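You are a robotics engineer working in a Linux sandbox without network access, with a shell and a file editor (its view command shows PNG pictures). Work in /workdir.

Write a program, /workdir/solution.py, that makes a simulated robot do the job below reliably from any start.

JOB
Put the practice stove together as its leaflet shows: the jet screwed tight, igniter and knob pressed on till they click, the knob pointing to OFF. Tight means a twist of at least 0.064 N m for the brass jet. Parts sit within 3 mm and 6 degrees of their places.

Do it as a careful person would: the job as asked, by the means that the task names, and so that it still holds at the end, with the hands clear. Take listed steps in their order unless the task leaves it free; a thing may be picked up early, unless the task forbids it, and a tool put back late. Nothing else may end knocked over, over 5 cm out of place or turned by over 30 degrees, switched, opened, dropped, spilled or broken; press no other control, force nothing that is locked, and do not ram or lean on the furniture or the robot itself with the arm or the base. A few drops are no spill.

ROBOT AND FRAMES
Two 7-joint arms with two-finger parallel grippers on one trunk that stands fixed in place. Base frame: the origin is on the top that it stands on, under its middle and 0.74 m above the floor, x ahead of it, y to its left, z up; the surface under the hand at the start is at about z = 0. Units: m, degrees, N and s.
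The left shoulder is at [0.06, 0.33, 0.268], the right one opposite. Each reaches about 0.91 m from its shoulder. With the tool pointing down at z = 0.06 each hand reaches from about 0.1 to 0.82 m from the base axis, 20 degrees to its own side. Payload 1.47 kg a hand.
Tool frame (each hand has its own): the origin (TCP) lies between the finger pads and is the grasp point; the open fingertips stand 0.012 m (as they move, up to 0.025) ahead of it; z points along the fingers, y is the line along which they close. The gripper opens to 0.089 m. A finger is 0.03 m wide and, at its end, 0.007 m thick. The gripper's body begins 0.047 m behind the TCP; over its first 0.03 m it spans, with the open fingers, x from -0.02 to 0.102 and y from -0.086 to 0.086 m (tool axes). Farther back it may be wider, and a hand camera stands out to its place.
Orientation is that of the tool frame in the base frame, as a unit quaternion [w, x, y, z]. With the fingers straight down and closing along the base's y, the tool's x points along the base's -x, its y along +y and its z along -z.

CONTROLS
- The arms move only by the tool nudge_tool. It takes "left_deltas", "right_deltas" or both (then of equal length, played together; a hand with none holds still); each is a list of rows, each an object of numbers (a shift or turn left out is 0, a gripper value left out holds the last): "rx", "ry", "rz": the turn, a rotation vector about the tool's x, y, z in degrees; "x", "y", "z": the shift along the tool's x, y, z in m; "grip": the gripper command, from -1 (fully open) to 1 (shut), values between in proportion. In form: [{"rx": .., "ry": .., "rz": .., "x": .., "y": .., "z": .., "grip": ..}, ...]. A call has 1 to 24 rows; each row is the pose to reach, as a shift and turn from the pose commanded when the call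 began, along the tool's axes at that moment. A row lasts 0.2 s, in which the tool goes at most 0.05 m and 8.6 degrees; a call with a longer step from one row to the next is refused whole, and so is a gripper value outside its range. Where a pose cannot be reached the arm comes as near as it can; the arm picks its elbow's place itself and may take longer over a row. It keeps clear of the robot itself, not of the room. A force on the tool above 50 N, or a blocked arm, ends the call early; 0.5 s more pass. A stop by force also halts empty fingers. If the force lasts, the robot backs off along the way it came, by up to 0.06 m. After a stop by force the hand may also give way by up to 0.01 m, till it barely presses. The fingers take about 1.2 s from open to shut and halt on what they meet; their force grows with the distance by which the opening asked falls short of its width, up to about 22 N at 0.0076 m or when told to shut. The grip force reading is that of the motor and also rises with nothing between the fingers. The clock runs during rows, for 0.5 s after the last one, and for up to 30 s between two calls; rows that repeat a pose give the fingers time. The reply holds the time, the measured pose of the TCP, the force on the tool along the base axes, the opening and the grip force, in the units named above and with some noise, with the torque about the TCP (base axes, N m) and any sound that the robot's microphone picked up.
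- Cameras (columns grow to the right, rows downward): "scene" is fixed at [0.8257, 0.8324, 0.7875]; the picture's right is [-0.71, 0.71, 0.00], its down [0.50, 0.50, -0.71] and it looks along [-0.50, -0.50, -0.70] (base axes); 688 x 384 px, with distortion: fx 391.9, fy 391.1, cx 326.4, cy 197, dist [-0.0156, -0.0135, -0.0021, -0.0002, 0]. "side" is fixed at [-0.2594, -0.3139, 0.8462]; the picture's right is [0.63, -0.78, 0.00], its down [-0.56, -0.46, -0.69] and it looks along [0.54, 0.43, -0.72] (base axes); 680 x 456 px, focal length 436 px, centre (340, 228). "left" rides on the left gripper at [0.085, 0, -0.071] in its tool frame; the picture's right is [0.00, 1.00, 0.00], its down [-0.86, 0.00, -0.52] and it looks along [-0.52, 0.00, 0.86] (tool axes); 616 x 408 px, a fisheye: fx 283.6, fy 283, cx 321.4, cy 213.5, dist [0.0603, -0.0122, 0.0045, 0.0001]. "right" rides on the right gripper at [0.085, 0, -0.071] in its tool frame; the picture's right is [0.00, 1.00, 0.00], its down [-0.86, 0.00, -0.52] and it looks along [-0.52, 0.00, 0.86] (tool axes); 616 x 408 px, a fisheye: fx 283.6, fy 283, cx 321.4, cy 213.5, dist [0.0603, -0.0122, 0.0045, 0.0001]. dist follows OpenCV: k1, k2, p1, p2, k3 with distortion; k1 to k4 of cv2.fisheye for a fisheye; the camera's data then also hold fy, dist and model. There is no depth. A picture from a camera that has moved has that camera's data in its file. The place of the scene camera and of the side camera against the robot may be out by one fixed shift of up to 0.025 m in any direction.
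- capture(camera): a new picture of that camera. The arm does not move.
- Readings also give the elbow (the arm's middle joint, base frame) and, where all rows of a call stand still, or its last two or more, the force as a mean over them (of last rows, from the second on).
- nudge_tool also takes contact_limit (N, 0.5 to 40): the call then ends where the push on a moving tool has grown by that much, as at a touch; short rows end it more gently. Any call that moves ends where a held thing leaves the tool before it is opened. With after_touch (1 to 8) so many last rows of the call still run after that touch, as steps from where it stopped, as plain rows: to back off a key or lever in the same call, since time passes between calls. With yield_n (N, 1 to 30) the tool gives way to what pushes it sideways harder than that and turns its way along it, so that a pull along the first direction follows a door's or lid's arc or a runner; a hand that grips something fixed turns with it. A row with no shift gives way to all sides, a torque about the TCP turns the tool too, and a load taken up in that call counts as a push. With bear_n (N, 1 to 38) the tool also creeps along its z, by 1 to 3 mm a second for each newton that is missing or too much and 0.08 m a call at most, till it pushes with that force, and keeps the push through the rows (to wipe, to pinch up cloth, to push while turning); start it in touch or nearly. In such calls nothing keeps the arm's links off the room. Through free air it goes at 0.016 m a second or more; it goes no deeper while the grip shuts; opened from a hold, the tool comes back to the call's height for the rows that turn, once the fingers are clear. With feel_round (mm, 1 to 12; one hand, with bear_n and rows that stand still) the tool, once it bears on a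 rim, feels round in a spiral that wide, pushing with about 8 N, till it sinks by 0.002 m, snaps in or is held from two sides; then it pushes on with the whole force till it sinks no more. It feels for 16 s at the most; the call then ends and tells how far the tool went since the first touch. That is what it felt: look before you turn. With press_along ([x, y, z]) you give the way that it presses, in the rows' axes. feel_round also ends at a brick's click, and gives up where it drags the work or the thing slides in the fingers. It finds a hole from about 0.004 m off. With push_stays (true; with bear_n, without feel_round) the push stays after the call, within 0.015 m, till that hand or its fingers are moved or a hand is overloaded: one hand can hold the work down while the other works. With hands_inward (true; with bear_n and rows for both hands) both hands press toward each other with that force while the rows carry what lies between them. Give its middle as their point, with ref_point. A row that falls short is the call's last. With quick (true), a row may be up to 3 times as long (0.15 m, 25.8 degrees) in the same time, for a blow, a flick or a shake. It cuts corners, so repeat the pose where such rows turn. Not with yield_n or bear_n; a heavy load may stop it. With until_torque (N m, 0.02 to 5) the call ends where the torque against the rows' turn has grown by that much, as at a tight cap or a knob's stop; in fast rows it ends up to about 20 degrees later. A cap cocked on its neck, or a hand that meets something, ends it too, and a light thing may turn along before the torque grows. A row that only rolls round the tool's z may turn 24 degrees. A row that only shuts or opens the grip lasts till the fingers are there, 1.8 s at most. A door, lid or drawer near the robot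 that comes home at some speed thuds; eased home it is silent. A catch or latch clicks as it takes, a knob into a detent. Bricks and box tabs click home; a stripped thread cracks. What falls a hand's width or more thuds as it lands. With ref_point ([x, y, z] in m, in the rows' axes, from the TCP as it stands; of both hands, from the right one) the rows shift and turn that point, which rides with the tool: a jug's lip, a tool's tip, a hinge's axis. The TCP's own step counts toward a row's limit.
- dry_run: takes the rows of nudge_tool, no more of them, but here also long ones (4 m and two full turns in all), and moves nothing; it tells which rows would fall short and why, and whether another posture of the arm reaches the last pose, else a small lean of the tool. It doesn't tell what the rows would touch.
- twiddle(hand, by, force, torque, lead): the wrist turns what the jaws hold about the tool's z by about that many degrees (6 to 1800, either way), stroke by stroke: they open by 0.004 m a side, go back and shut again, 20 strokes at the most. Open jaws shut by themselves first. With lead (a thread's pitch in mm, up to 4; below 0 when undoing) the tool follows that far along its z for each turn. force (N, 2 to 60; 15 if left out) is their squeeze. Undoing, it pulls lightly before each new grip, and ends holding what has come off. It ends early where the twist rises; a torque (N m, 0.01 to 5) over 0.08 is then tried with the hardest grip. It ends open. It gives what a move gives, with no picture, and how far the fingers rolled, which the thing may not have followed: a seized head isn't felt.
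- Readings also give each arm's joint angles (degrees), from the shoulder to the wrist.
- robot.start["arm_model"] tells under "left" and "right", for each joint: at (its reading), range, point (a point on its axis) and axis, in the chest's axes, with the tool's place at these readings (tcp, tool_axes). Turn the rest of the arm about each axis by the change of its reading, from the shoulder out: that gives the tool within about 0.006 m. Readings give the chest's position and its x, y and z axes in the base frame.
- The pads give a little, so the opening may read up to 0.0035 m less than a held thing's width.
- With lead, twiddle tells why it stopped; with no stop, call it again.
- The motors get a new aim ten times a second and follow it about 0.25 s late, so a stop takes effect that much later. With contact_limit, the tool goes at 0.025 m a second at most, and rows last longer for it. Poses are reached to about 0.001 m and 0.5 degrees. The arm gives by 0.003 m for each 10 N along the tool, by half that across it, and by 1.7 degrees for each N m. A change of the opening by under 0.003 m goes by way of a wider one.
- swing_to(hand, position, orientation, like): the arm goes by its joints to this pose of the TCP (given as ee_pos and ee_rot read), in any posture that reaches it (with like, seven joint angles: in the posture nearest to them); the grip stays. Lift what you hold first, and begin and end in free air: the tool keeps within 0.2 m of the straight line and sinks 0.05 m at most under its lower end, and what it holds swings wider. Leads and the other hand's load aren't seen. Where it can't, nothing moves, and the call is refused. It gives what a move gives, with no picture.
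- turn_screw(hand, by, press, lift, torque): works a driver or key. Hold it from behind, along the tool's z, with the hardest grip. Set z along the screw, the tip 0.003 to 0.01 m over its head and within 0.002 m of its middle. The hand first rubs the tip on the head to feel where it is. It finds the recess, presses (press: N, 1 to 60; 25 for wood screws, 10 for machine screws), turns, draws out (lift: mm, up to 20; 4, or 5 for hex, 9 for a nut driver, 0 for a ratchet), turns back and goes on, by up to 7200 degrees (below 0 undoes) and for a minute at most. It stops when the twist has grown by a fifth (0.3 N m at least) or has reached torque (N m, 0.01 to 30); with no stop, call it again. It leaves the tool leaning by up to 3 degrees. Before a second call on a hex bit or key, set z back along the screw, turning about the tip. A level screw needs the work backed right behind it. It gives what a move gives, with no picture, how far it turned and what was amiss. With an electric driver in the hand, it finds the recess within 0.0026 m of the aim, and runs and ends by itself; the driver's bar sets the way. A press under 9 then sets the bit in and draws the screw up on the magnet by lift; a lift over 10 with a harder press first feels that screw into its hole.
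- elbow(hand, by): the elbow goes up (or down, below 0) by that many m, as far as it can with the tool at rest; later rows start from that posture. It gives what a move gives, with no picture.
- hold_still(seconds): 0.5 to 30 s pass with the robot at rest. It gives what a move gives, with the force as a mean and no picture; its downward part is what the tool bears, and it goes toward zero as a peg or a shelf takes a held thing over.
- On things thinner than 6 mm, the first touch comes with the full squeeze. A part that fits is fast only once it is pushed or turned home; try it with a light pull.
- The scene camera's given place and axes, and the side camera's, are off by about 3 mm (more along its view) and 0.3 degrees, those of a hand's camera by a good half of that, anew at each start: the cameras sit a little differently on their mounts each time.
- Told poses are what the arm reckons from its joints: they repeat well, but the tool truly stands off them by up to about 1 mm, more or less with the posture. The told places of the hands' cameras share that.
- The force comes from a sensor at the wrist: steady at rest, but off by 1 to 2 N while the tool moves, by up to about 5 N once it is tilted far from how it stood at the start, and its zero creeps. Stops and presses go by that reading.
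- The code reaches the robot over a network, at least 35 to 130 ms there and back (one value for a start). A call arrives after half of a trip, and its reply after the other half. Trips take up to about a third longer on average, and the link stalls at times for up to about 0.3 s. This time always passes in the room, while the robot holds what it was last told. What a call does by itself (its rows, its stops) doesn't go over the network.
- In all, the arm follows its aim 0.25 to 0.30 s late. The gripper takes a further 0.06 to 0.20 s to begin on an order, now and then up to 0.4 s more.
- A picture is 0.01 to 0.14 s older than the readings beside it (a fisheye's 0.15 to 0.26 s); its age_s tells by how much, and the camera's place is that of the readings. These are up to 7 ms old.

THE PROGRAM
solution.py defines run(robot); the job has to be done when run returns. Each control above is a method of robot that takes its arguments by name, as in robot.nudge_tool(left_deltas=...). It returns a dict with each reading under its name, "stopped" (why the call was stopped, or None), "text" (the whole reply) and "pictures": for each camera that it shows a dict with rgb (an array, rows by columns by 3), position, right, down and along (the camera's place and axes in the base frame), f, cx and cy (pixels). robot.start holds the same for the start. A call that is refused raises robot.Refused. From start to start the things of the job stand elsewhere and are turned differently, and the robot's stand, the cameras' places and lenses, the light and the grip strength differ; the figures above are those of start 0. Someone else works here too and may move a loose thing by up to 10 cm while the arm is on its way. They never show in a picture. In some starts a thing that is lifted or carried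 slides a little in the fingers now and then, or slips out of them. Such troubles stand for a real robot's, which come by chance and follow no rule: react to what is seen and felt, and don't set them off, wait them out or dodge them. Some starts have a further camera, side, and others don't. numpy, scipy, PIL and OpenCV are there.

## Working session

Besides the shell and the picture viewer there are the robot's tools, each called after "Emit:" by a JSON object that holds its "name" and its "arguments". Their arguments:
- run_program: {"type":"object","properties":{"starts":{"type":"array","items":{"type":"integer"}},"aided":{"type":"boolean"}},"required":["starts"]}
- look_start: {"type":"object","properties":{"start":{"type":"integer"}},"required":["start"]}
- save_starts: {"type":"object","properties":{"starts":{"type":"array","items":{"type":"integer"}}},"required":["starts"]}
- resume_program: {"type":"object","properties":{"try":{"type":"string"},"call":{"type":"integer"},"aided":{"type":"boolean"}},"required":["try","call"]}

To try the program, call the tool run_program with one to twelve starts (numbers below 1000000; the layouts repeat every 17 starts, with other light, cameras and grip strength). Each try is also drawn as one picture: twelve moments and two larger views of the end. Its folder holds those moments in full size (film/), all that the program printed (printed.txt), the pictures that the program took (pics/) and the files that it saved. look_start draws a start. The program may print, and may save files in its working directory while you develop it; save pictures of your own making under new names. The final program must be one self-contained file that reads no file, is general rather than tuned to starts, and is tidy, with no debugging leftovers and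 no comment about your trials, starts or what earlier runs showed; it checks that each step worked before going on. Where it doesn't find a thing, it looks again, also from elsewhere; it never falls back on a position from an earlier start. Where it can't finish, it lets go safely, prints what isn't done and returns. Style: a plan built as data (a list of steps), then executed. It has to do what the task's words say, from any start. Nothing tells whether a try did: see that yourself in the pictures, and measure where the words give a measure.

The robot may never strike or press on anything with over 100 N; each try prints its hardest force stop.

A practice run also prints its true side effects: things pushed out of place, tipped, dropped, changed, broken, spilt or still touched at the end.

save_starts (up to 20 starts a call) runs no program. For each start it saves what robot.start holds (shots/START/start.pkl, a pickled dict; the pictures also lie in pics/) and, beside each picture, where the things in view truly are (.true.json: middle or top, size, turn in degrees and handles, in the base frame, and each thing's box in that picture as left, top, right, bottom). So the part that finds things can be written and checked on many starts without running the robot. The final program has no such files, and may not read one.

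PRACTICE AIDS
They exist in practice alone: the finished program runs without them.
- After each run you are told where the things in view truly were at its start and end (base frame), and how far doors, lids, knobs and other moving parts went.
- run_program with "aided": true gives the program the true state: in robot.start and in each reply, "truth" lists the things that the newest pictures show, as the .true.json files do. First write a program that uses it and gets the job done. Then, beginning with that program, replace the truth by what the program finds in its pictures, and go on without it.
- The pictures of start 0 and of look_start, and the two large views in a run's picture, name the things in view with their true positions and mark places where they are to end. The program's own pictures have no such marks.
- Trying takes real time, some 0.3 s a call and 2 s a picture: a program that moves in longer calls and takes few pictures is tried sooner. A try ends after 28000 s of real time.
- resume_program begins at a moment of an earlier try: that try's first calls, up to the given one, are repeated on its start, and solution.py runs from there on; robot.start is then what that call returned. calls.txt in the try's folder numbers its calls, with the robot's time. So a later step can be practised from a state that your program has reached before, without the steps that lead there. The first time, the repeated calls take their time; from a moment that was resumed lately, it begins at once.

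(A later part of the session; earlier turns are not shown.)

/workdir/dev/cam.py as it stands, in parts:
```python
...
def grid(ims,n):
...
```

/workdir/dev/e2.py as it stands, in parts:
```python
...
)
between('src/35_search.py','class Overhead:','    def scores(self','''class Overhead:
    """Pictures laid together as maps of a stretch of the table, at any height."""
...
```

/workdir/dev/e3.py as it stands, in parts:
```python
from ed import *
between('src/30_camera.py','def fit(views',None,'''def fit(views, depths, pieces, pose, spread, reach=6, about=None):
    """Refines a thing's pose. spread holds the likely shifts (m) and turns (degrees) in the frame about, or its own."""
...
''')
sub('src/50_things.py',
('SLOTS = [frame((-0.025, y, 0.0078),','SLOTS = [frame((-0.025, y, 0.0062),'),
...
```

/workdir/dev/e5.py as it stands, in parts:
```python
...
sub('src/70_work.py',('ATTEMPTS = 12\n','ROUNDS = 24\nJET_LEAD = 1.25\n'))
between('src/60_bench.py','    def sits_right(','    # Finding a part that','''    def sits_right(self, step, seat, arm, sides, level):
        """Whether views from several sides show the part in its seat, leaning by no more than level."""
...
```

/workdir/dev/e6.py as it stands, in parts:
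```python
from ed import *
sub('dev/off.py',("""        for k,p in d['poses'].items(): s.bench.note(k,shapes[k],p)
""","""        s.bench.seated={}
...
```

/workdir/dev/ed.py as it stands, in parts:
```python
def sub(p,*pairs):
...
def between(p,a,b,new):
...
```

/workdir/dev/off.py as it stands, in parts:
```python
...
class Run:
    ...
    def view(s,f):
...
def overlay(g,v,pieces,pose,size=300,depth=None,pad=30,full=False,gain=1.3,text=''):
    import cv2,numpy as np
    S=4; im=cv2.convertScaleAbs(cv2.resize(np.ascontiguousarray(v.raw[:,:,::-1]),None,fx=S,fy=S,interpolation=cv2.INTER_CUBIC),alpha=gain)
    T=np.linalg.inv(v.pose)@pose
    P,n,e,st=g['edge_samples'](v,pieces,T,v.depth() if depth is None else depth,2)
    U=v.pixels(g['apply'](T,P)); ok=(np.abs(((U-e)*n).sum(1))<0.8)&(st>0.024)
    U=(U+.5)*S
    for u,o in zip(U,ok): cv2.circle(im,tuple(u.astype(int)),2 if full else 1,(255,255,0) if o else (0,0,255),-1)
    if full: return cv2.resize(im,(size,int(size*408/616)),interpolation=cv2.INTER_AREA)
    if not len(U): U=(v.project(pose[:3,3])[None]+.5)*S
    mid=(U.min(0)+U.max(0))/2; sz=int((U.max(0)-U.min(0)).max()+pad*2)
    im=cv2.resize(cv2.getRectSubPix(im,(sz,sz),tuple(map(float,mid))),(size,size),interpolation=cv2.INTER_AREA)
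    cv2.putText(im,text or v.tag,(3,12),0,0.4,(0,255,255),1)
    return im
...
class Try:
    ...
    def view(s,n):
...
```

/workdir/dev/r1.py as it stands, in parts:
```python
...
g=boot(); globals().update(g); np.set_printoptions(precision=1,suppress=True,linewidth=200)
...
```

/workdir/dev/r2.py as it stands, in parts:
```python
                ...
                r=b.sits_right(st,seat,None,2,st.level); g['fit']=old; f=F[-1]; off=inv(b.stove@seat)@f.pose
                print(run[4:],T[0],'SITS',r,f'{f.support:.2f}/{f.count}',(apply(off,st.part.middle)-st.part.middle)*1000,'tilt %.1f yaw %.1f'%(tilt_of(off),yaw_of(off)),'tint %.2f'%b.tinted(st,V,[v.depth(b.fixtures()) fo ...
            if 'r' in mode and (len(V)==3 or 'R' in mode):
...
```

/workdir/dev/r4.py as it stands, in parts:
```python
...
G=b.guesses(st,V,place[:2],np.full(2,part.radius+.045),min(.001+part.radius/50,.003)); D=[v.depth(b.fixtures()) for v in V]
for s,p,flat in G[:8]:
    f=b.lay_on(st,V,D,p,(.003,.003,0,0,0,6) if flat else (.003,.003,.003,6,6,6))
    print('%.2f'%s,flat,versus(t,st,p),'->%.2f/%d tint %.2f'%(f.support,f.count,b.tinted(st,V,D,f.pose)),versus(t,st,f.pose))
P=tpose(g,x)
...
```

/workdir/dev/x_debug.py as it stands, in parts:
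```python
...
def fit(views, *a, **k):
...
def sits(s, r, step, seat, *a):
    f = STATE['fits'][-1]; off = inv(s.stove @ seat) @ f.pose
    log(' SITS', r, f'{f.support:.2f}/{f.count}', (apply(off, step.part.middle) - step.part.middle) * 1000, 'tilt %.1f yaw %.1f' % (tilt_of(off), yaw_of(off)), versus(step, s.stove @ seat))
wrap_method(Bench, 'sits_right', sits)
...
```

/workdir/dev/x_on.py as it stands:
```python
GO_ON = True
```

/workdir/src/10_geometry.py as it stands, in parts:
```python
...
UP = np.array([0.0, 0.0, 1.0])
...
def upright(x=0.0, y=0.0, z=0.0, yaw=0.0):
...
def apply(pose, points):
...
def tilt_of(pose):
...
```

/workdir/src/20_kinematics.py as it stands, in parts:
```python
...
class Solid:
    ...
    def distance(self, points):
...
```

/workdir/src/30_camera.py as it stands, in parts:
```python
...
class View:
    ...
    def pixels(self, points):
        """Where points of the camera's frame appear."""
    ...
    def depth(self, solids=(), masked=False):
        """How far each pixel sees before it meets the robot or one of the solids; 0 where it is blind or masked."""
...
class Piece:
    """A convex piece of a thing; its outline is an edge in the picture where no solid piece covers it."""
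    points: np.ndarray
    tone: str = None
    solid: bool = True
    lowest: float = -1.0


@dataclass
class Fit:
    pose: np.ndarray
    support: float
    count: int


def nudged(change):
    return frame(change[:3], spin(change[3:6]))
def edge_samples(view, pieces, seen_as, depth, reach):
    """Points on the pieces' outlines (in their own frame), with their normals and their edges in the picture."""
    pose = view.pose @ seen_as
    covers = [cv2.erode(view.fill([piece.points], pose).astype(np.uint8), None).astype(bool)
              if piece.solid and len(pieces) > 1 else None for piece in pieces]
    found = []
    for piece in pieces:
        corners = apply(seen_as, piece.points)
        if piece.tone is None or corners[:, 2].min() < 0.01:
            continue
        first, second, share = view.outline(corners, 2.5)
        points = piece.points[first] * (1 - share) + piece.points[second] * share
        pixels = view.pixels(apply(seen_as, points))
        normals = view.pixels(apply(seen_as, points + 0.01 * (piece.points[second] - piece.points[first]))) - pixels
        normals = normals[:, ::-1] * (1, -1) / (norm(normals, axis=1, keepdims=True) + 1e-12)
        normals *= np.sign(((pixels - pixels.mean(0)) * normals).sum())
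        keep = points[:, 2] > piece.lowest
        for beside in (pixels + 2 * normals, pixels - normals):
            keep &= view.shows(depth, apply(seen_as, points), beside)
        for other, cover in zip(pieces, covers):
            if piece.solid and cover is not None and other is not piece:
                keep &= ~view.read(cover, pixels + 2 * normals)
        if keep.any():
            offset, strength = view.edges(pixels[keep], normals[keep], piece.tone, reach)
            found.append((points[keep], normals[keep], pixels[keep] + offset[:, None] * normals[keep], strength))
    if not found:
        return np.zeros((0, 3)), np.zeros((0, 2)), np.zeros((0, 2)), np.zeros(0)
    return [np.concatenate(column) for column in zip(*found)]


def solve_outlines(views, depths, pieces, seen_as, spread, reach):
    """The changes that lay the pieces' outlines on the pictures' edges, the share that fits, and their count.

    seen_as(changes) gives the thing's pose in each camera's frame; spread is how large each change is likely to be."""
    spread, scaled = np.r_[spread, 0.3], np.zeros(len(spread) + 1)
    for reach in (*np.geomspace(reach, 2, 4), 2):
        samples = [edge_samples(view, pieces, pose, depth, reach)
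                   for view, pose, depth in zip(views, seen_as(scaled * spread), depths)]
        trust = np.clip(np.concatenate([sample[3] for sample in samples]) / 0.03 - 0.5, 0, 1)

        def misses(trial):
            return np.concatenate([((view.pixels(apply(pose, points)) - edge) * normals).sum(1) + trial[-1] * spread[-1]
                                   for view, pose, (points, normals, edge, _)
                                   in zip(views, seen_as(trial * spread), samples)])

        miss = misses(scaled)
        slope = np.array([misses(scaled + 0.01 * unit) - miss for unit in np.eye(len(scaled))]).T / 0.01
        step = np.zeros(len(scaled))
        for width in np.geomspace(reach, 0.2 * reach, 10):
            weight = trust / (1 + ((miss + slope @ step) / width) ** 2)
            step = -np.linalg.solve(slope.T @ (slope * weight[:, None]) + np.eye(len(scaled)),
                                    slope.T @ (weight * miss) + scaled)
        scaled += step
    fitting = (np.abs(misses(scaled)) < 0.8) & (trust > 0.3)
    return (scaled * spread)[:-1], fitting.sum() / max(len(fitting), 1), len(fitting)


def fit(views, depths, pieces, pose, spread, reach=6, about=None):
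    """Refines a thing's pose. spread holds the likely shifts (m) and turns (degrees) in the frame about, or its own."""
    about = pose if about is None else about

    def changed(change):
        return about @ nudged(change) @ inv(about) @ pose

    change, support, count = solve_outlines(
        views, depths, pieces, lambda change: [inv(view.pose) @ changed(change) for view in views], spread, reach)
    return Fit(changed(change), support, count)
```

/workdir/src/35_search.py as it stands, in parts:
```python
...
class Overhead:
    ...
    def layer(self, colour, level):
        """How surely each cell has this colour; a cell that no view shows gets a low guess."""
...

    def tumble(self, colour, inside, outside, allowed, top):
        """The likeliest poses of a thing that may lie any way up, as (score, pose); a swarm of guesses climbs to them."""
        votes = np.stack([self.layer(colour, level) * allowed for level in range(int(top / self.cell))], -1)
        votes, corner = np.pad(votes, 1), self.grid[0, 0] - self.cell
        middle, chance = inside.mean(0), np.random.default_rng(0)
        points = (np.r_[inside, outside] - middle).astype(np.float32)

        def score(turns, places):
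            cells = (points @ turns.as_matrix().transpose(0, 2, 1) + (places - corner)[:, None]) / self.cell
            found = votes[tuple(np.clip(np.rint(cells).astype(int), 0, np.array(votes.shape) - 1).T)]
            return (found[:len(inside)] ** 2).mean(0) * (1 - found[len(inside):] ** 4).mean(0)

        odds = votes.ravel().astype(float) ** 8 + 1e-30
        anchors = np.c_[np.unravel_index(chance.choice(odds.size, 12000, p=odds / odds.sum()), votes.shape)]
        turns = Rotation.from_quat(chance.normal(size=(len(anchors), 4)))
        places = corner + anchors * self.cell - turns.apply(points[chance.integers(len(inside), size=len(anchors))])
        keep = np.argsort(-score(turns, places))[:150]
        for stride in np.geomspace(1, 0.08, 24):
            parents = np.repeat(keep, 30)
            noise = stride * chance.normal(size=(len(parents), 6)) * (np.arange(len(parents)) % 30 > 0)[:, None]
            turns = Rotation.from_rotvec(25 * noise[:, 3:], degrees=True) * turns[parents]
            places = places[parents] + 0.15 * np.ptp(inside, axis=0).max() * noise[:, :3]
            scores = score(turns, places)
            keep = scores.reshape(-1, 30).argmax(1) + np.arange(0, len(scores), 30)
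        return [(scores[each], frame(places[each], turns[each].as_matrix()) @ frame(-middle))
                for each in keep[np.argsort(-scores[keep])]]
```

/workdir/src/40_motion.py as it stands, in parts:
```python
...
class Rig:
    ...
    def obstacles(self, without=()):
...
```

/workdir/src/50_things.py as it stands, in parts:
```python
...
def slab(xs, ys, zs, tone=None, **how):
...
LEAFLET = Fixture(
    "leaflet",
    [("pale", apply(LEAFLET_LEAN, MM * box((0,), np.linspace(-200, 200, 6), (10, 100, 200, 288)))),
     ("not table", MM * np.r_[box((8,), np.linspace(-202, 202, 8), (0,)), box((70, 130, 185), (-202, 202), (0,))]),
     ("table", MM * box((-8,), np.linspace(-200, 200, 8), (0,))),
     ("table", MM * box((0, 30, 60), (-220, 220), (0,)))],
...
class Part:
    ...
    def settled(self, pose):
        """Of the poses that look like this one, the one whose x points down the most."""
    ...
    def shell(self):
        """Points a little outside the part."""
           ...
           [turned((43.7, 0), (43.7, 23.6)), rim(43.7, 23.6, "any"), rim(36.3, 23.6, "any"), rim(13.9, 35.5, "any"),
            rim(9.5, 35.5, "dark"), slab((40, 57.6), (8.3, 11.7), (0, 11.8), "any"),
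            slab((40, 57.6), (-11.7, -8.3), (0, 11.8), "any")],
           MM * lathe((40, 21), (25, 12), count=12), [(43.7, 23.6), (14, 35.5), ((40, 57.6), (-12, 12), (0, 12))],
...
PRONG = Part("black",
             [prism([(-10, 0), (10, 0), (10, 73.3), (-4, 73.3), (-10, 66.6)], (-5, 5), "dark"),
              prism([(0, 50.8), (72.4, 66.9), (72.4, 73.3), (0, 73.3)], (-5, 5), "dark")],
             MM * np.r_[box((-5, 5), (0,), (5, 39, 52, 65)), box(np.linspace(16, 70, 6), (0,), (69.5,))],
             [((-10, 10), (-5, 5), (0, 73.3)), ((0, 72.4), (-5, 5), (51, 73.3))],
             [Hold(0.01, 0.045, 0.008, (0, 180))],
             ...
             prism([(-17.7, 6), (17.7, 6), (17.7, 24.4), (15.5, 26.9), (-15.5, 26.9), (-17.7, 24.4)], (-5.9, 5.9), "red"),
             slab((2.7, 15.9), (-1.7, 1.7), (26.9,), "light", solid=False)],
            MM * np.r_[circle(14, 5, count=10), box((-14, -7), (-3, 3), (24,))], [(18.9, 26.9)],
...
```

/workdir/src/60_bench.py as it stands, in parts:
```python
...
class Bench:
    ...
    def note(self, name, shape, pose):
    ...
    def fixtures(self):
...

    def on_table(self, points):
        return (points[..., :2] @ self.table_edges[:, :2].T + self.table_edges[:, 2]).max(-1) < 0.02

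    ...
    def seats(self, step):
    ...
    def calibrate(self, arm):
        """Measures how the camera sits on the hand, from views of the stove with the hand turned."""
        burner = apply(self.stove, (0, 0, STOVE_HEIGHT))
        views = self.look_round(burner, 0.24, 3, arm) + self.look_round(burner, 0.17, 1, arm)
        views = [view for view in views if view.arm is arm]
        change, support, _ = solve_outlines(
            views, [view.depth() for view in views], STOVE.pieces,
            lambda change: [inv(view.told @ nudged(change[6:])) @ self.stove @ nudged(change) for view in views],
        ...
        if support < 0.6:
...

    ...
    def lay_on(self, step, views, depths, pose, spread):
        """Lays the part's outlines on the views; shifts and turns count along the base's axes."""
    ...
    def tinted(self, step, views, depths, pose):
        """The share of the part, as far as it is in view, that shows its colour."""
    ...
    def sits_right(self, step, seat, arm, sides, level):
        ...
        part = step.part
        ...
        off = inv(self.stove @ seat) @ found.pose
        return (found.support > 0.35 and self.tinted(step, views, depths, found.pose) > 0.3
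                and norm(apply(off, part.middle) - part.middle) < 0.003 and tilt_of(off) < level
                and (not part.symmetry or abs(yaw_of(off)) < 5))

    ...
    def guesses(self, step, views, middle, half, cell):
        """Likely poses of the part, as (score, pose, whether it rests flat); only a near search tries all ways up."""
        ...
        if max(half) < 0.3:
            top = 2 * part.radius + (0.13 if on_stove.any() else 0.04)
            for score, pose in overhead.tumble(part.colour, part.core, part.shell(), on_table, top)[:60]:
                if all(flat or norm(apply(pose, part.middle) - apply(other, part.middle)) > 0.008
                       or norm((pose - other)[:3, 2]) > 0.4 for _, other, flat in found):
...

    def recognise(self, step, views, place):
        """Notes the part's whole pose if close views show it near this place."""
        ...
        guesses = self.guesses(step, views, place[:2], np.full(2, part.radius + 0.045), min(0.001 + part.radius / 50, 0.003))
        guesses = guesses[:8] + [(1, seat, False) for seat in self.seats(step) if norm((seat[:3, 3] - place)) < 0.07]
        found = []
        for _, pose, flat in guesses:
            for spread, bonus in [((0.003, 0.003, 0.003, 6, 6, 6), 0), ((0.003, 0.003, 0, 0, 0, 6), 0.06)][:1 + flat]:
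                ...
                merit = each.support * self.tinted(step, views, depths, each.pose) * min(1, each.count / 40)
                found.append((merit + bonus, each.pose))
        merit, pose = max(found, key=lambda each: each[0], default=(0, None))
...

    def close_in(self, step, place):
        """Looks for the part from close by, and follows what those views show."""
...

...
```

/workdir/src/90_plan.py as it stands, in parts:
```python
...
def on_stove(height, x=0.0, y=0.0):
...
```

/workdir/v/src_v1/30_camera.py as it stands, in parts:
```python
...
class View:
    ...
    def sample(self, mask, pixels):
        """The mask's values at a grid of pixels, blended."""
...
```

View /workdir/v/a.png

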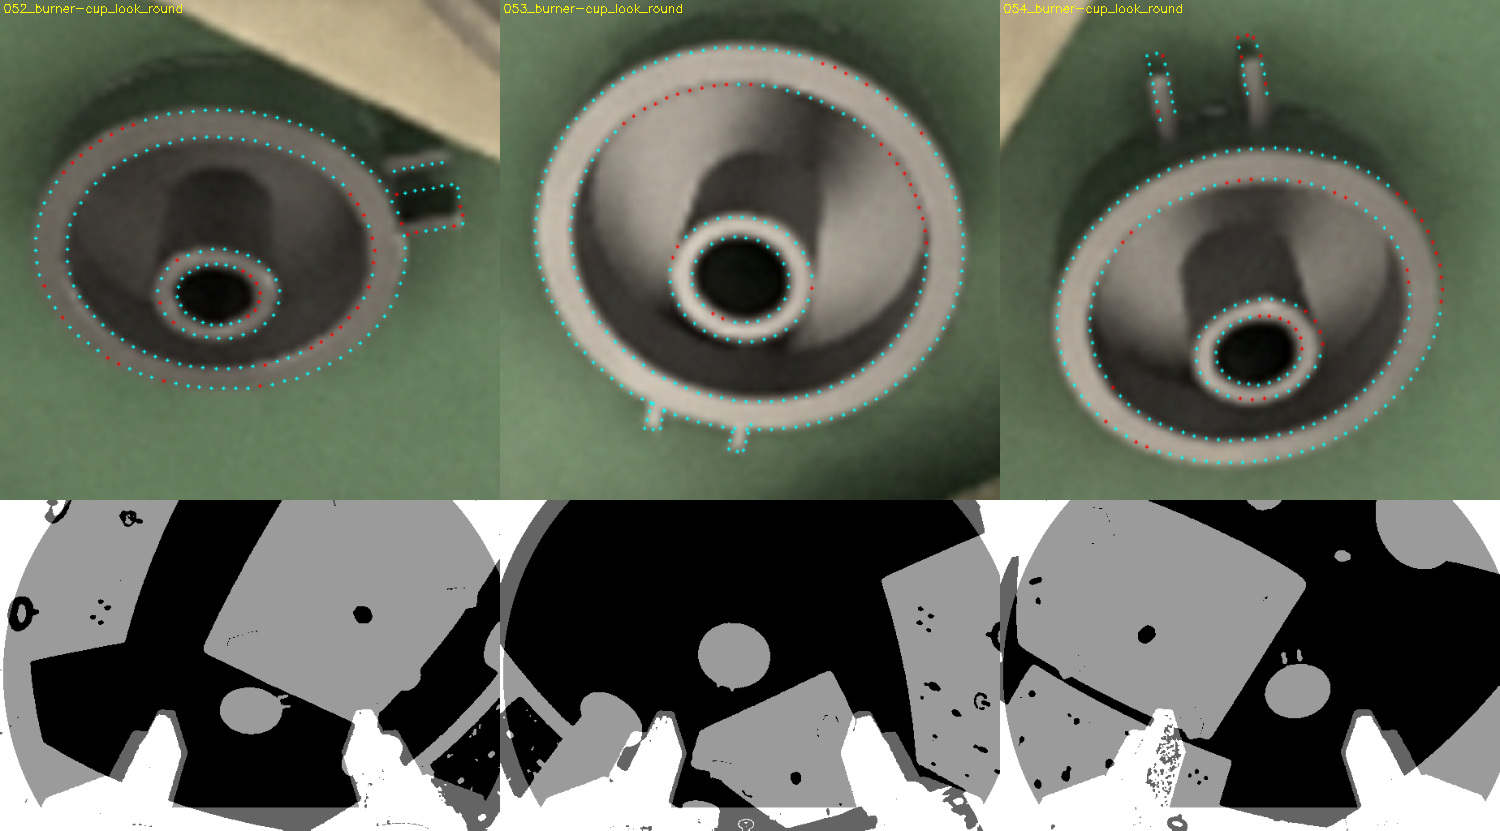

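```bash
cd /workdir/dev; python3 - <<'E'
from ed import *
sub('src/30_camera.py',
('''    """A convex piece of a thing; its outline is an edge in the picture where no solid piece covers it."""
''','''    """A convex piece of a thing; its outline is an edge in the picture where no solid piece covers it.

    A key piece is one that tells the thing's turn."""
'''),
("    lowest: float = -1.0\n","    lowest: float = -1.0\n    key: bool = False\n"),
('''class Fit:
    pose: np.ndarray
    support: float
    count: int
''','''class Fit:
    """A pose, the share of the outline that the pictures support, the samples in view, and the key pieces' share."""
    pose: np.ndarray
    support: float
    count: int
    key_support: float
'''),
('''            found.append((points[keep], normals[keep], pixels[keep] + offset[:, None] * normals[keep], strength))
    if not found:
        return np.zeros((0, 3)), np.zeros((0, 2)), np.zeros((0, 2)), np.zeros(0)
    return''','''            found.append((points[keep], normals[keep], pixels[keep] + offset[:, None] * normals[keep], strength,
                          np.full(len(offset), piece.key)))
    return'''),
("    found = []\n    for piece in pieces:","    found = [(np.zeros((0, 3)), np.zeros((0, 2)), np.zeros((0, 2)), np.zeros(0), np.zeros(0, bool))]\n    for piece in pieces:"),
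("pictures' edges, the share that fits, and their count.","pictures' edges, and how well they then fit."),
("(points, normals, edge, _)","(points, normals, edge, *_)"),
('''    return (scaled * spread)[:-1], fitting.sum() / max(len(fitting), 1), len(fitting)
''','''    keys = fitting[np.concatenate([sample[4] for sample in samples])]
    return (scaled * spread)[:-1], fitting.sum() / max(len(fitting), 1), len(fitting), (keys.sum() + 1) / (len(keys) + 2)
'''),
("    change, support, count = solve_outlines(","    change, *quality = solve_outlines("),
("Fit(changed(change), support, count)","Fit(changed(change), *quality)"))
sub('src/50_things.py',
('''slab((40, 57.6), (8.3, 11.7), (0, 11.8), "any"),
            slab((40, 57.6), (-11.7, -8.3), (0, 11.8), "any")]''','''slab((40, 57.6), (8.3, 11.7), (0, 11.8), "any", key=True),
            slab((40, 57.6), (-11.7, -8.3), (0, 11.8), "any", key=True)]'''),
('(26.9,), "light", solid=False)','(26.9,), "light", solid=False, key=True)'))
sub('src/35_search.py',
('''    def tumble(self, colour, inside, outside, allowed, top):
        """The likeliest poses of a thing that may lie any way up, as (score, pose); a swarm of guesses climbs to them."""
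        votes = np.stack([self.layer(colour, level) * allowed for level in range(int(top / self.cell))], -1)
        votes, corner = np.pad(votes, 1), self.grid[0, 0] - self.cell
        middle, chance = inside.mean(0), np.random.default_rng(0)
        points = (np.r_[inside, outside] - middle).astype(np.float32)
''','''    def tumble(self, colour, inside, outside, allowed, relief):
        """The likeliest poses of a thing that rests any way up on the relief, as (score, pose).

        A swarm of guesses climbs to them."""
        middle, chance = inside.mean(0), np.random.default_rng(0)
        points = (np.r_[inside, outside] - middle).astype(np.float32)
        size = norm(np.ptp(inside, axis=0)) + 0.015
        levels = np.arange((relief.max() + size) // self.cell + 1)
        votes = np.pad(np.stack([self.layer(colour, level) * allowed for level in levels], -1), 1)
        aloft = np.pad(self.cell * levels - relief[..., None], 1, mode="edge").astype(np.float32)
        corner = self.grid[0, 0] - self.cell
'''),
('''            found = votes[tuple(np.clip(np.rint(cells).astype(int), 0, np.array(votes.shape) - 1).T)]
            return (found[:len(inside)] ** 2).mean(0) * (1 - found[len(inside):] ** 4).mean(0)

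        odds = votes.ravel().astype(float) ** 8 + 1e-30
''','''            cells = tuple(np.clip(np.rint(cells).astype(int), 0, np.array(votes.shape) - 1).T)
            found, resting = votes[cells], np.clip(2 - aloft[cells][:len(inside)].min(0) / 0.015, 0, 1)
            return (found[:len(inside)] ** 2).mean(0) * (1 - found[len(inside):] ** 4).mean(0) * resting

        odds = (votes * (aloft < size)).ravel().astype(float) ** 8 + 1e-30
'''))
sub('src/60_bench.py',
("change, support, _ = solve_outlines","change, support, *_ = solve_outlines"),
('''    def on_table(self, points):''','''    def relief(self, grid):
        """The height of the known things that a part could come to rest on."""
        return np.max([(solid.distance(grid + solid.pose[2, 3] * UP) < 0.008) * (solid.pose[2, 3] + solid.half[2])
                       for solid in self.rig.obstacles([LEAFLET.name])], axis=0)

    def on_table(self, points):'''),
('''            top = 2 * part.radius + (0.13 if on_stove.any() else 0.04)
            for score, pose in overhead.tumble(part.colour, part.core, part.shell(), on_table, top)[:60]:
''','''            relief = self.relief(overhead.grid)
            for score, pose in overhead.tumble(part.colour, part.core, part.shell(), on_table, relief)[:60]:
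'''),
('''        guesses = guesses[:8] + [(1, seat, False) for seat in self.seats(step) if norm((seat[:3, 3] - place)) < 0.07]
''','''        guesses = [guess for rank, guess in enumerate(guesses) if rank < 8 or guess[2]]
        guesses += [(1, seat, False) for seat in self.seats(step) if norm((seat[:3, 3] - place)) < 0.07]
'''),
('''                found.append((merit + bonus, each.pose))''','''                found.append((merit * min(1, 0.5 + each.key_support) + bonus, each.pose))'''),
('''        return (found.support > 0.35 and self.tinted(step, views, depths, found.pose) > 0.3
                and norm(apply(off, part.middle) - part.middle) < 0.003 and tilt_of(off) < level
''','''        return (min(found.support, found.key_support) > 0.35 and self.tinted(step, views, depths, found.pose) > 0.3
                and norm(apply(off, part.middle) - part.middle) < (0.004 if part is PRONG else 0.003) and tilt_of(off) < level
'''))
sub('dev/off.py',("P,n,e,st=g[","P,n,e,st,_=g["))
sub('dev/x_debug.py',("f'{f.support:.2f}/{f.count}', (apply","f'{f.support:.2f}/{f.count} key {f.key_support:.2f}', (apply"))
sub('dev/r2.py',("f'{f.support:.2f}/{f.count}',","f'{f.support:.2f}/{f.count} key {f.key_support:.2f}',"))
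sub('dev/r4.py',("for s,p,flat in G[:8]:","for s,p,flat in [x for i,x in enumerate(G) if i<8 or x[2]]:"),("/%d tint %.2f'%(f.support,f.count,","/%d key %.2f tint %.2f'%(f.support,f.count,f.key_support,"))
E
export OMP_NUM_THREADS=1; python3 r4.py 018_start38 52 3 "burner cup"; (python3 r2.py iRr 018_start38 018_start39  > /tmp/a.txt 2>&1 &  python3 r2.py iRr 018_start44 018_start40 > /tmp/b.txt 2>&1; wait); cat /tmp/a.txt /tmp/b.txt | cut -c6-170 | grep -v " far" | grep "RECOG\|cup\|knob\|False"
```

```text
[0.33, 0.318, 0.018] 0 -138.00000000000003
0.88 False [ 57.1  89.9 -80.8] tilt 0/75 yaw -123.5 ->0.41/597 key 0.38 tint 0.82 [ 58.2  91.8 -85. ] tilt 0/76 yaw -122.9
0.85 False [ 68.1  87.5 -76.1] tilt 0/73 yaw 38.3 ->0.40/588 key 0.25 tint 0.82 [ 71.2  90.9 -81.1] tilt 0/76 yaw 38.5
0.84 False [ -6.9 -10.8   4.4] tilt 0/164 yaw 155.9 ->0.31/720 key 0.03 tint 0.97 [ -8.6 -11.8   1.3] tilt 0/163 yaw 151.3
0.82 False [ 12.8  79.4 -38. ] tilt 0/113 yaw 91.2 ->0.34/320 key 0.25 tint 1.00 [  8.6  80.9 -38.7] tilt 0/114 yaw 86.6
0.80 False [ 3.4 -4.9  6.9] tilt 0/164 yaw 77.5 ->0.31/723 key 0.07 tint 0.93 [ 1.8 -6.2  0.3] tilt 0/170 yaw 76.8
0.79 False [-13.4  -3.3  -2.5] tilt 0/173 yaw -113.2 ->0.39/737 key 0.09 tint 0.96 [-11.5  -2.   -5.7] tilt 0/170 yaw -121.1
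0.79 False [ -3.8 -12.1  -1.8] tilt 0/6 yaw 109.7 ->0.87/743 key 0.09 tint 1.00 [ -3.3 -11.2   0.2] tilt 0/0 yaw 109.7
0.78 False [ 2.3 -0.1 -3.1] tilt 0/2 yaw 23.9 ->0.88/753 key 0.26 tint 1.00 [ 0.5 -2.1  0.2] tilt 0/0 yaw 19.8
0.68 True [-2.  -2.3  0.2] tilt 0/0 yaw -1.1 ->0.96/741 key 0.84 tint 1.00 [-0.7 -0.2  0.2] tilt 0/0 yaw 0.2
38 041_jet_look_round RECOG True 2s [320. 130.  78.] [-0.6 -0.3  5.7] tilt 0/179 yaw 119.4
38 047_drip-ring_look_round RECOG True 2s [319. 130.  77.] [-1.1 -0.3 -0.5] tilt 0/0
38 052_burner-cup_look_round RECOG True 2s [330. 318.  18.] [-0.7 -0.2  0.2] tilt 0/0 yaw 0.2
38 059_burner-cup_look_round SITS False 0.70/912 key 0.26 [ 0.3 -0.  -0.3] tilt 0.3 yaw 1.2 tint 1.00 | [-13.7   1.7   0.3] tilt 0/0 yaw 160.9
38 059_burner-cup_look_round RECOG True 2s [314. 132.  88.] [-14.    1.7   0.6] tilt 0/0 yaw 159.6
38 064_flame-ring_look_round RECOG True 1s [312. 465.   9.] [-0.8 -0.7  0.4] tilt 0/0
38 069_flame-ring_look_round RECOG True 1s [268. 393.   9.] [-0.2 -0.4  0.4] tilt 0/0
38 076_flame-ring_look_round RECOG True 2s [319. 130.  97.] [-0.9 -1.   0.2] tilt 0/0
38 082_flame-ring-cover_look_round RECOG True 2s [320. 130. 106.] [-0.8 -0.2  0.8] tilt 0/0
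38 088_crown_look_round RECOG True 2s [320. 129. 110.] [ 0.3 -0.5  0.9] tilt 0/1
38 094_crown-cap_look_round RECOG True 2s [319. 131. 122.] [-0.5  0.7  0.7] tilt 0/1
38 100_pan-prong-1_look_round RECOG True 2s [377. 187. 107.] [0.3 0.3 0.5] tilt 1/1 yaw 0.1
38 104_pan-prong-2_look_round RECOG True 2s [ 543. -262.   44.] [-1.   0.4  0.6] tilt 2/2 yaw 0.4
38 203_pan-prong-3_look_round RECOG True 2s [263.  73. 107.] [-0.6  0.   0.7] tilt 1/1 yaw 0.0
38 209_pan-prong-4_look_round RECOG True 2s [377.  73. 107.] [-0.4 -0.4  0.5] tilt 0/1 yaw -0.0
38 215_knob_look_round SITS True 0.80/252 key 0.88 [ 0.3  0.3 -0. ] tilt 1.0 yaw 2.0 tint 0.96 | [-0.5  0.2  0.5] tilt 0/0 yaw -0.1
38 215_knob_look_round RECOG True 2s [320. -20.  86.] [-0.8 -0.   0.6] tilt 0/1 yaw -2.5
39 021_igniter_look_round RECOG True 1s [373. 130.  87.] [-0.   0.4  0.2] tilt 0/1
39 027_jet_look_round RECOG True 2s [320. 130.  78.] [0.2 0.2 0. ] tilt 0/0 yaw -176.8
39 033_drip-ring_look_round RECOG True 2s [320. 130.  77.] [0.7 0.2 0.6] tilt 0/0
39 039_burner-cup_look_round SITS True 0.68/896 key 0.48 [0.1 0.1 0.1] tilt 0.1 yaw -0.4 tint 1.00 | [0.8 0.2 0.3] tilt 0/0 yaw -0.2
39 039_burner-cup_look_round RECOG True 2s [327. 130.  88.] [0.7 0.1 0.1] tilt 0/0 yaw 0.2
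39 045_flame-ring_look_round RECOG True 2s [321. 129.  97.] [0.3 0.1 0.6] tilt 0/0
39 051_flame-ring-cover_look_round RECOG True 2s [320. 130. 106.] [ 0.3 -0.1  0.7] tilt 0/0
39 057_crown_look_round RECOG True 2s [320. 129. 110.] [0.6 0.1 1. ] tilt 0/0
39 063_crown-cap_look_round RECOG True 2s [320. 130. 122.] [0.6 0.1 0.2] tilt 0/1
39 069_pan-prong-1_look_round RECOG True 2s [377. 187. 107.] [-0.   0.5  0.7] tilt 0/0 yaw 0.2
39 075_pan-prong-2_look_round RECOG True 2s [263. 187. 107.] [0.2 0.1 1. ] tilt 0/0 yaw 0.2
39 081_pan-prong-3_look_round RECOG True 2s [264.  73. 106.] [-0.7  1.3  1.5] tilt 3/4 yaw 0.1
39 087_pan-prong-4_look_round RECOG True 2s [377.  73. 106.] [ 1.8 -0.5  0.6] tilt 3/3 yaw -0.0
39 097_knob_look_round SITS True 0.84/245 key 0.82 [-0.  -0.5  0.2] tilt 1.4 yaw 3.0 tint 0.96 | [0.3 0.1 0.5] tilt 0/0 yaw 0.9
39 097_knob_look_round RECOG True 2s [320. -20.  86.] [0.3 0.6 0.3] tilt 0/1 yaw -2.4
44 021_igniter_look_round RECOG True 1s [373.  30.  87.] [ 0.7 -0.1 -0.4] tilt 0/1
44 024_jet_look_round RECOG True 2s [328. 251.   8.] [0.9 1.4 0. ] tilt 0/0 yaw 119.7
44 031_jet_look_round RECOG True 2s [320.  30.  78.] [ 0.7  0.3 -0. ] tilt 0/0 yaw 58.5
44 037_drip-ring_look_round SITS False 0.68/1780 key 0.50 [-0.5 -1.4  2.2] tilt 2.0 yaw -0.0 tint 1.00 | [ 0.8 -2.2  3.4] tilt 2/0
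44 037_drip-ring_look_round RECOG True 3s [320.  28.  80.] [ 1.3 -0.8  1.2] tilt 2/2
44 043_burner-cup_look_round SITS True 0.71/897 key 0.64 [-0.2  0.3 -0.2] tilt 0.3 yaw 0.4 tint 1.00 | [1.  0.3 0.3] tilt 0/0 yaw 1.1
44 043_burner-cup_look_round RECOG True 2s [327.  30.  88.] [1.2 0.  0.5] tilt 0/0 yaw 0.7
44 049_flame-ring_look_round RECOG True 2s [319.  29.  97.] [ 0.7 -0.2  0.7] tilt 0/0
44 055_flame-ring-cover_look_round RECOG True 2s [319.  29. 106.] [1.1 0.  0.7] tilt 0/0
44 061_crown_look_round RECOG True 2s [319.  30. 110.] [0.5 0.1 0.7] tilt 0/2
44 067_crown-cap_look_round RECOG True 2s [320.  30. 122.] [1.2 0.5 0.9] tilt 0/0
40 021_igniter_look_round RECOG True 1s [373. 130.  87.] [ 0.6 -0.2 -0.3] tilt 0/0
40 027_jet_look_round RECOG True 2s [320. 130.  78.] [ 0.3 -0.   5.4] tilt 0/178 yaw -120.0
40 033_drip-ring_look_round RECOG True 2s [320. 129.  77.] [ 0.6 -0.7  0.5] tilt 0/1
40 039_burner-cup_look_round SITS True 0.73/890 key 0.65 [-0.5 -0.2 -0.2] tilt 0.2 yaw 0.2 tint 0.98 | [0.2 0.2 0.2] tilt 0/0 yaw -0.2
40 039_burner-cup_look_round RECOG True 2s [327. 130.  88.] [0.7 0.5 0.5] tilt 0/0 yaw -0.3
40 045_flame-ring_look_round RECOG True 2s [321. 130.  97.] [ 0.7 -0.9  0.4] tilt 0/0
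40 051_flame-ring-cover_look_round RECOG True 2s [319. 129. 106.] [-0.2 -0.2  0.5] tilt 0/0
40 061_crown_look_round RECOG True 2s [320. 130. 110.] [0.6 0.3 0.9] tilt 0/1
40 071_crown-cap_look_round RECOG True 2s [321. 130. 122.] [ 0.9 -0.9  0.8] tilt 0/2
40 077_pan-prong-1_look_round RECOG True 2s [377. 187. 107.] [0.  0.6 0.7] tilt 0/0 yaw -0.0
40 083_pan-prong-2_look_round RECOG True 2s [264. 187. 106.] [0.5 0.1 1. ] tilt 3/3 yaw 0.0
40 089_pan-prong-3_look_round RECOG True 2s [262.  73. 107.] [-0.5  0.1  0.7] tilt 0/1 yaw 0.0
40 095_pan-prong-4_look_round RECOG True 2s [377.  73. 106.] [ 1.1 -1.2  0.7] tilt 3/3 yaw -0.2
40 101_knob_look_round SITS True 0.80/248 key 0.98 [-0.1  0.2  0.4] tilt 0.3 yaw -0.5 tint 0.96 | [ 0.5 -0.1  0.5] tilt 0/0 yaw -0.1
40 101_knob_look_round RECOG True 2s [320. -20.  86.] [ 0.6 -0.3  0.2] tilt 0/0 yaw 0.4
```

```bash
cd /workdir/dev; python3 - <<'E'
from ed import *
between('src/60_bench.py','    def recognise(self','    def close_in(','''    def turned_right(self, part, views, depths, found):
        """The fit of a nearly round part, turned about its axis to where its key pieces show best."""
        if not part.marks or found.key_support > 0.6:
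            return found
        pieces = [piece if piece.key else replace(piece, tone=None) for piece in part.pieces]
        best = max((fit(views, depths, pieces, found.pose @ upright(yaw=yaw), (0, 0, 0, 0, 0, 5), 4)
                    for yaw in range(0, 360, 10)), key=lambda each: each.support * min(1, each.count / 30))
        return replace(found, pose=best.pose, key_support=best.key_support)

    def recognise(self, step, views, place):
        """Notes the part's whole pose if close views show it near this place; plain ways of lying count as likelier."""
        part = step.part
        depths = [view.depth(self.fixtures()) for view in views]
        guesses = self.guesses(step, views, place[:2], np.full(2, part.radius + 0.045), min(0.001 + part.radius / 50, 0.003))
        guesses = [guess for rank, guess in enumerate(guesses) if rank < 8 or guess[2]]
        guesses += [(1, seat, True) for seat in self.seats(step) if norm((seat[:3, 3] - place)) < 0.07]
        found = []
        for _, pose, flat in guesses:
            for spread, bonus in [((0.003, 0.003, 0.003, 6, 6, 6), 0), ((0.003, 0.003, 0, 0, 0, 6), 0.06)][:1 + flat]:
                each = self.lay_on(step, views, depths, pose, spread)
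                merit = each.support * self.tinted(step, views, depths, each.pose) * min(1, each.count / 40)
                if norm((apply(each.pose, part.middle) - place)[:2]) < 0.07:
                    found.append((merit * min(1, 0.5 + each.key_support) + bonus - 0.1 * (tilt_of(each.pose) > 130), each))
        merit, best = max(found, key=lambda each: each[0], default=(0, None))
        if merit > 0.4:
            self.note(step.name, part, part.settled(self.turned_right(part, views, depths, best).pose))
        return step.name in self.poses

''')
E
export OMP_NUM_THREADS=1; (python3 r2.py Rr 018_start38   > /tmp/a.txt 2>&1 &  python3 r2.py Rr 018_start40 > /tmp/b.txt 2>&1; wait); cat /tmp/a.txt /tmp/b.txt | cut -c6-170 | grep -v " far" | grep "jet\|cup\|knob\|False\|rror"; cd ..; dev/build.sh dev/x_debug.py dev/x_on.py; free -m
```

```text
38 041_jet_look_round RECOG True 2s [320. 130.  78.] [-0.7 -0.4 -0. ] tilt 0/0 yaw 119.3
38 052_burner-cup_look_round RECOG True 2s [330. 318.  18.] [-0.7 -0.2  0.2] tilt 0/0 yaw 0.2
38 059_burner-cup_look_round RECOG True 3s [314. 132.  88.] [-0.4 -0.3  0.3] tilt 0/0 yaw 0.1
38 215_knob_look_round RECOG True 2s [320. -20.  86.] [-0.8 -0.2  0.5] tilt 0/0 yaw -0.3
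40 027_jet_look_round RECOG True 2s [320. 130.  78.] [ 0.3 -0.1 -0. ] tilt 0/0 yaw -2.5
40 039_burner-cup_look_round RECOG True 3s [327. 130.  88.] [0.7 0.4 0.3] tilt 0/0 yaw -0.4
40 101_knob_look_round RECOG True 2s [320. -20.  86.] [ 0.7 -0.2  0.5] tilt 0/0 yaw 0.1
               total        used        free      shared  buff/cache   available
Mem:            3984         363        3361          13         483        3621
Swap:              0           0           0
```

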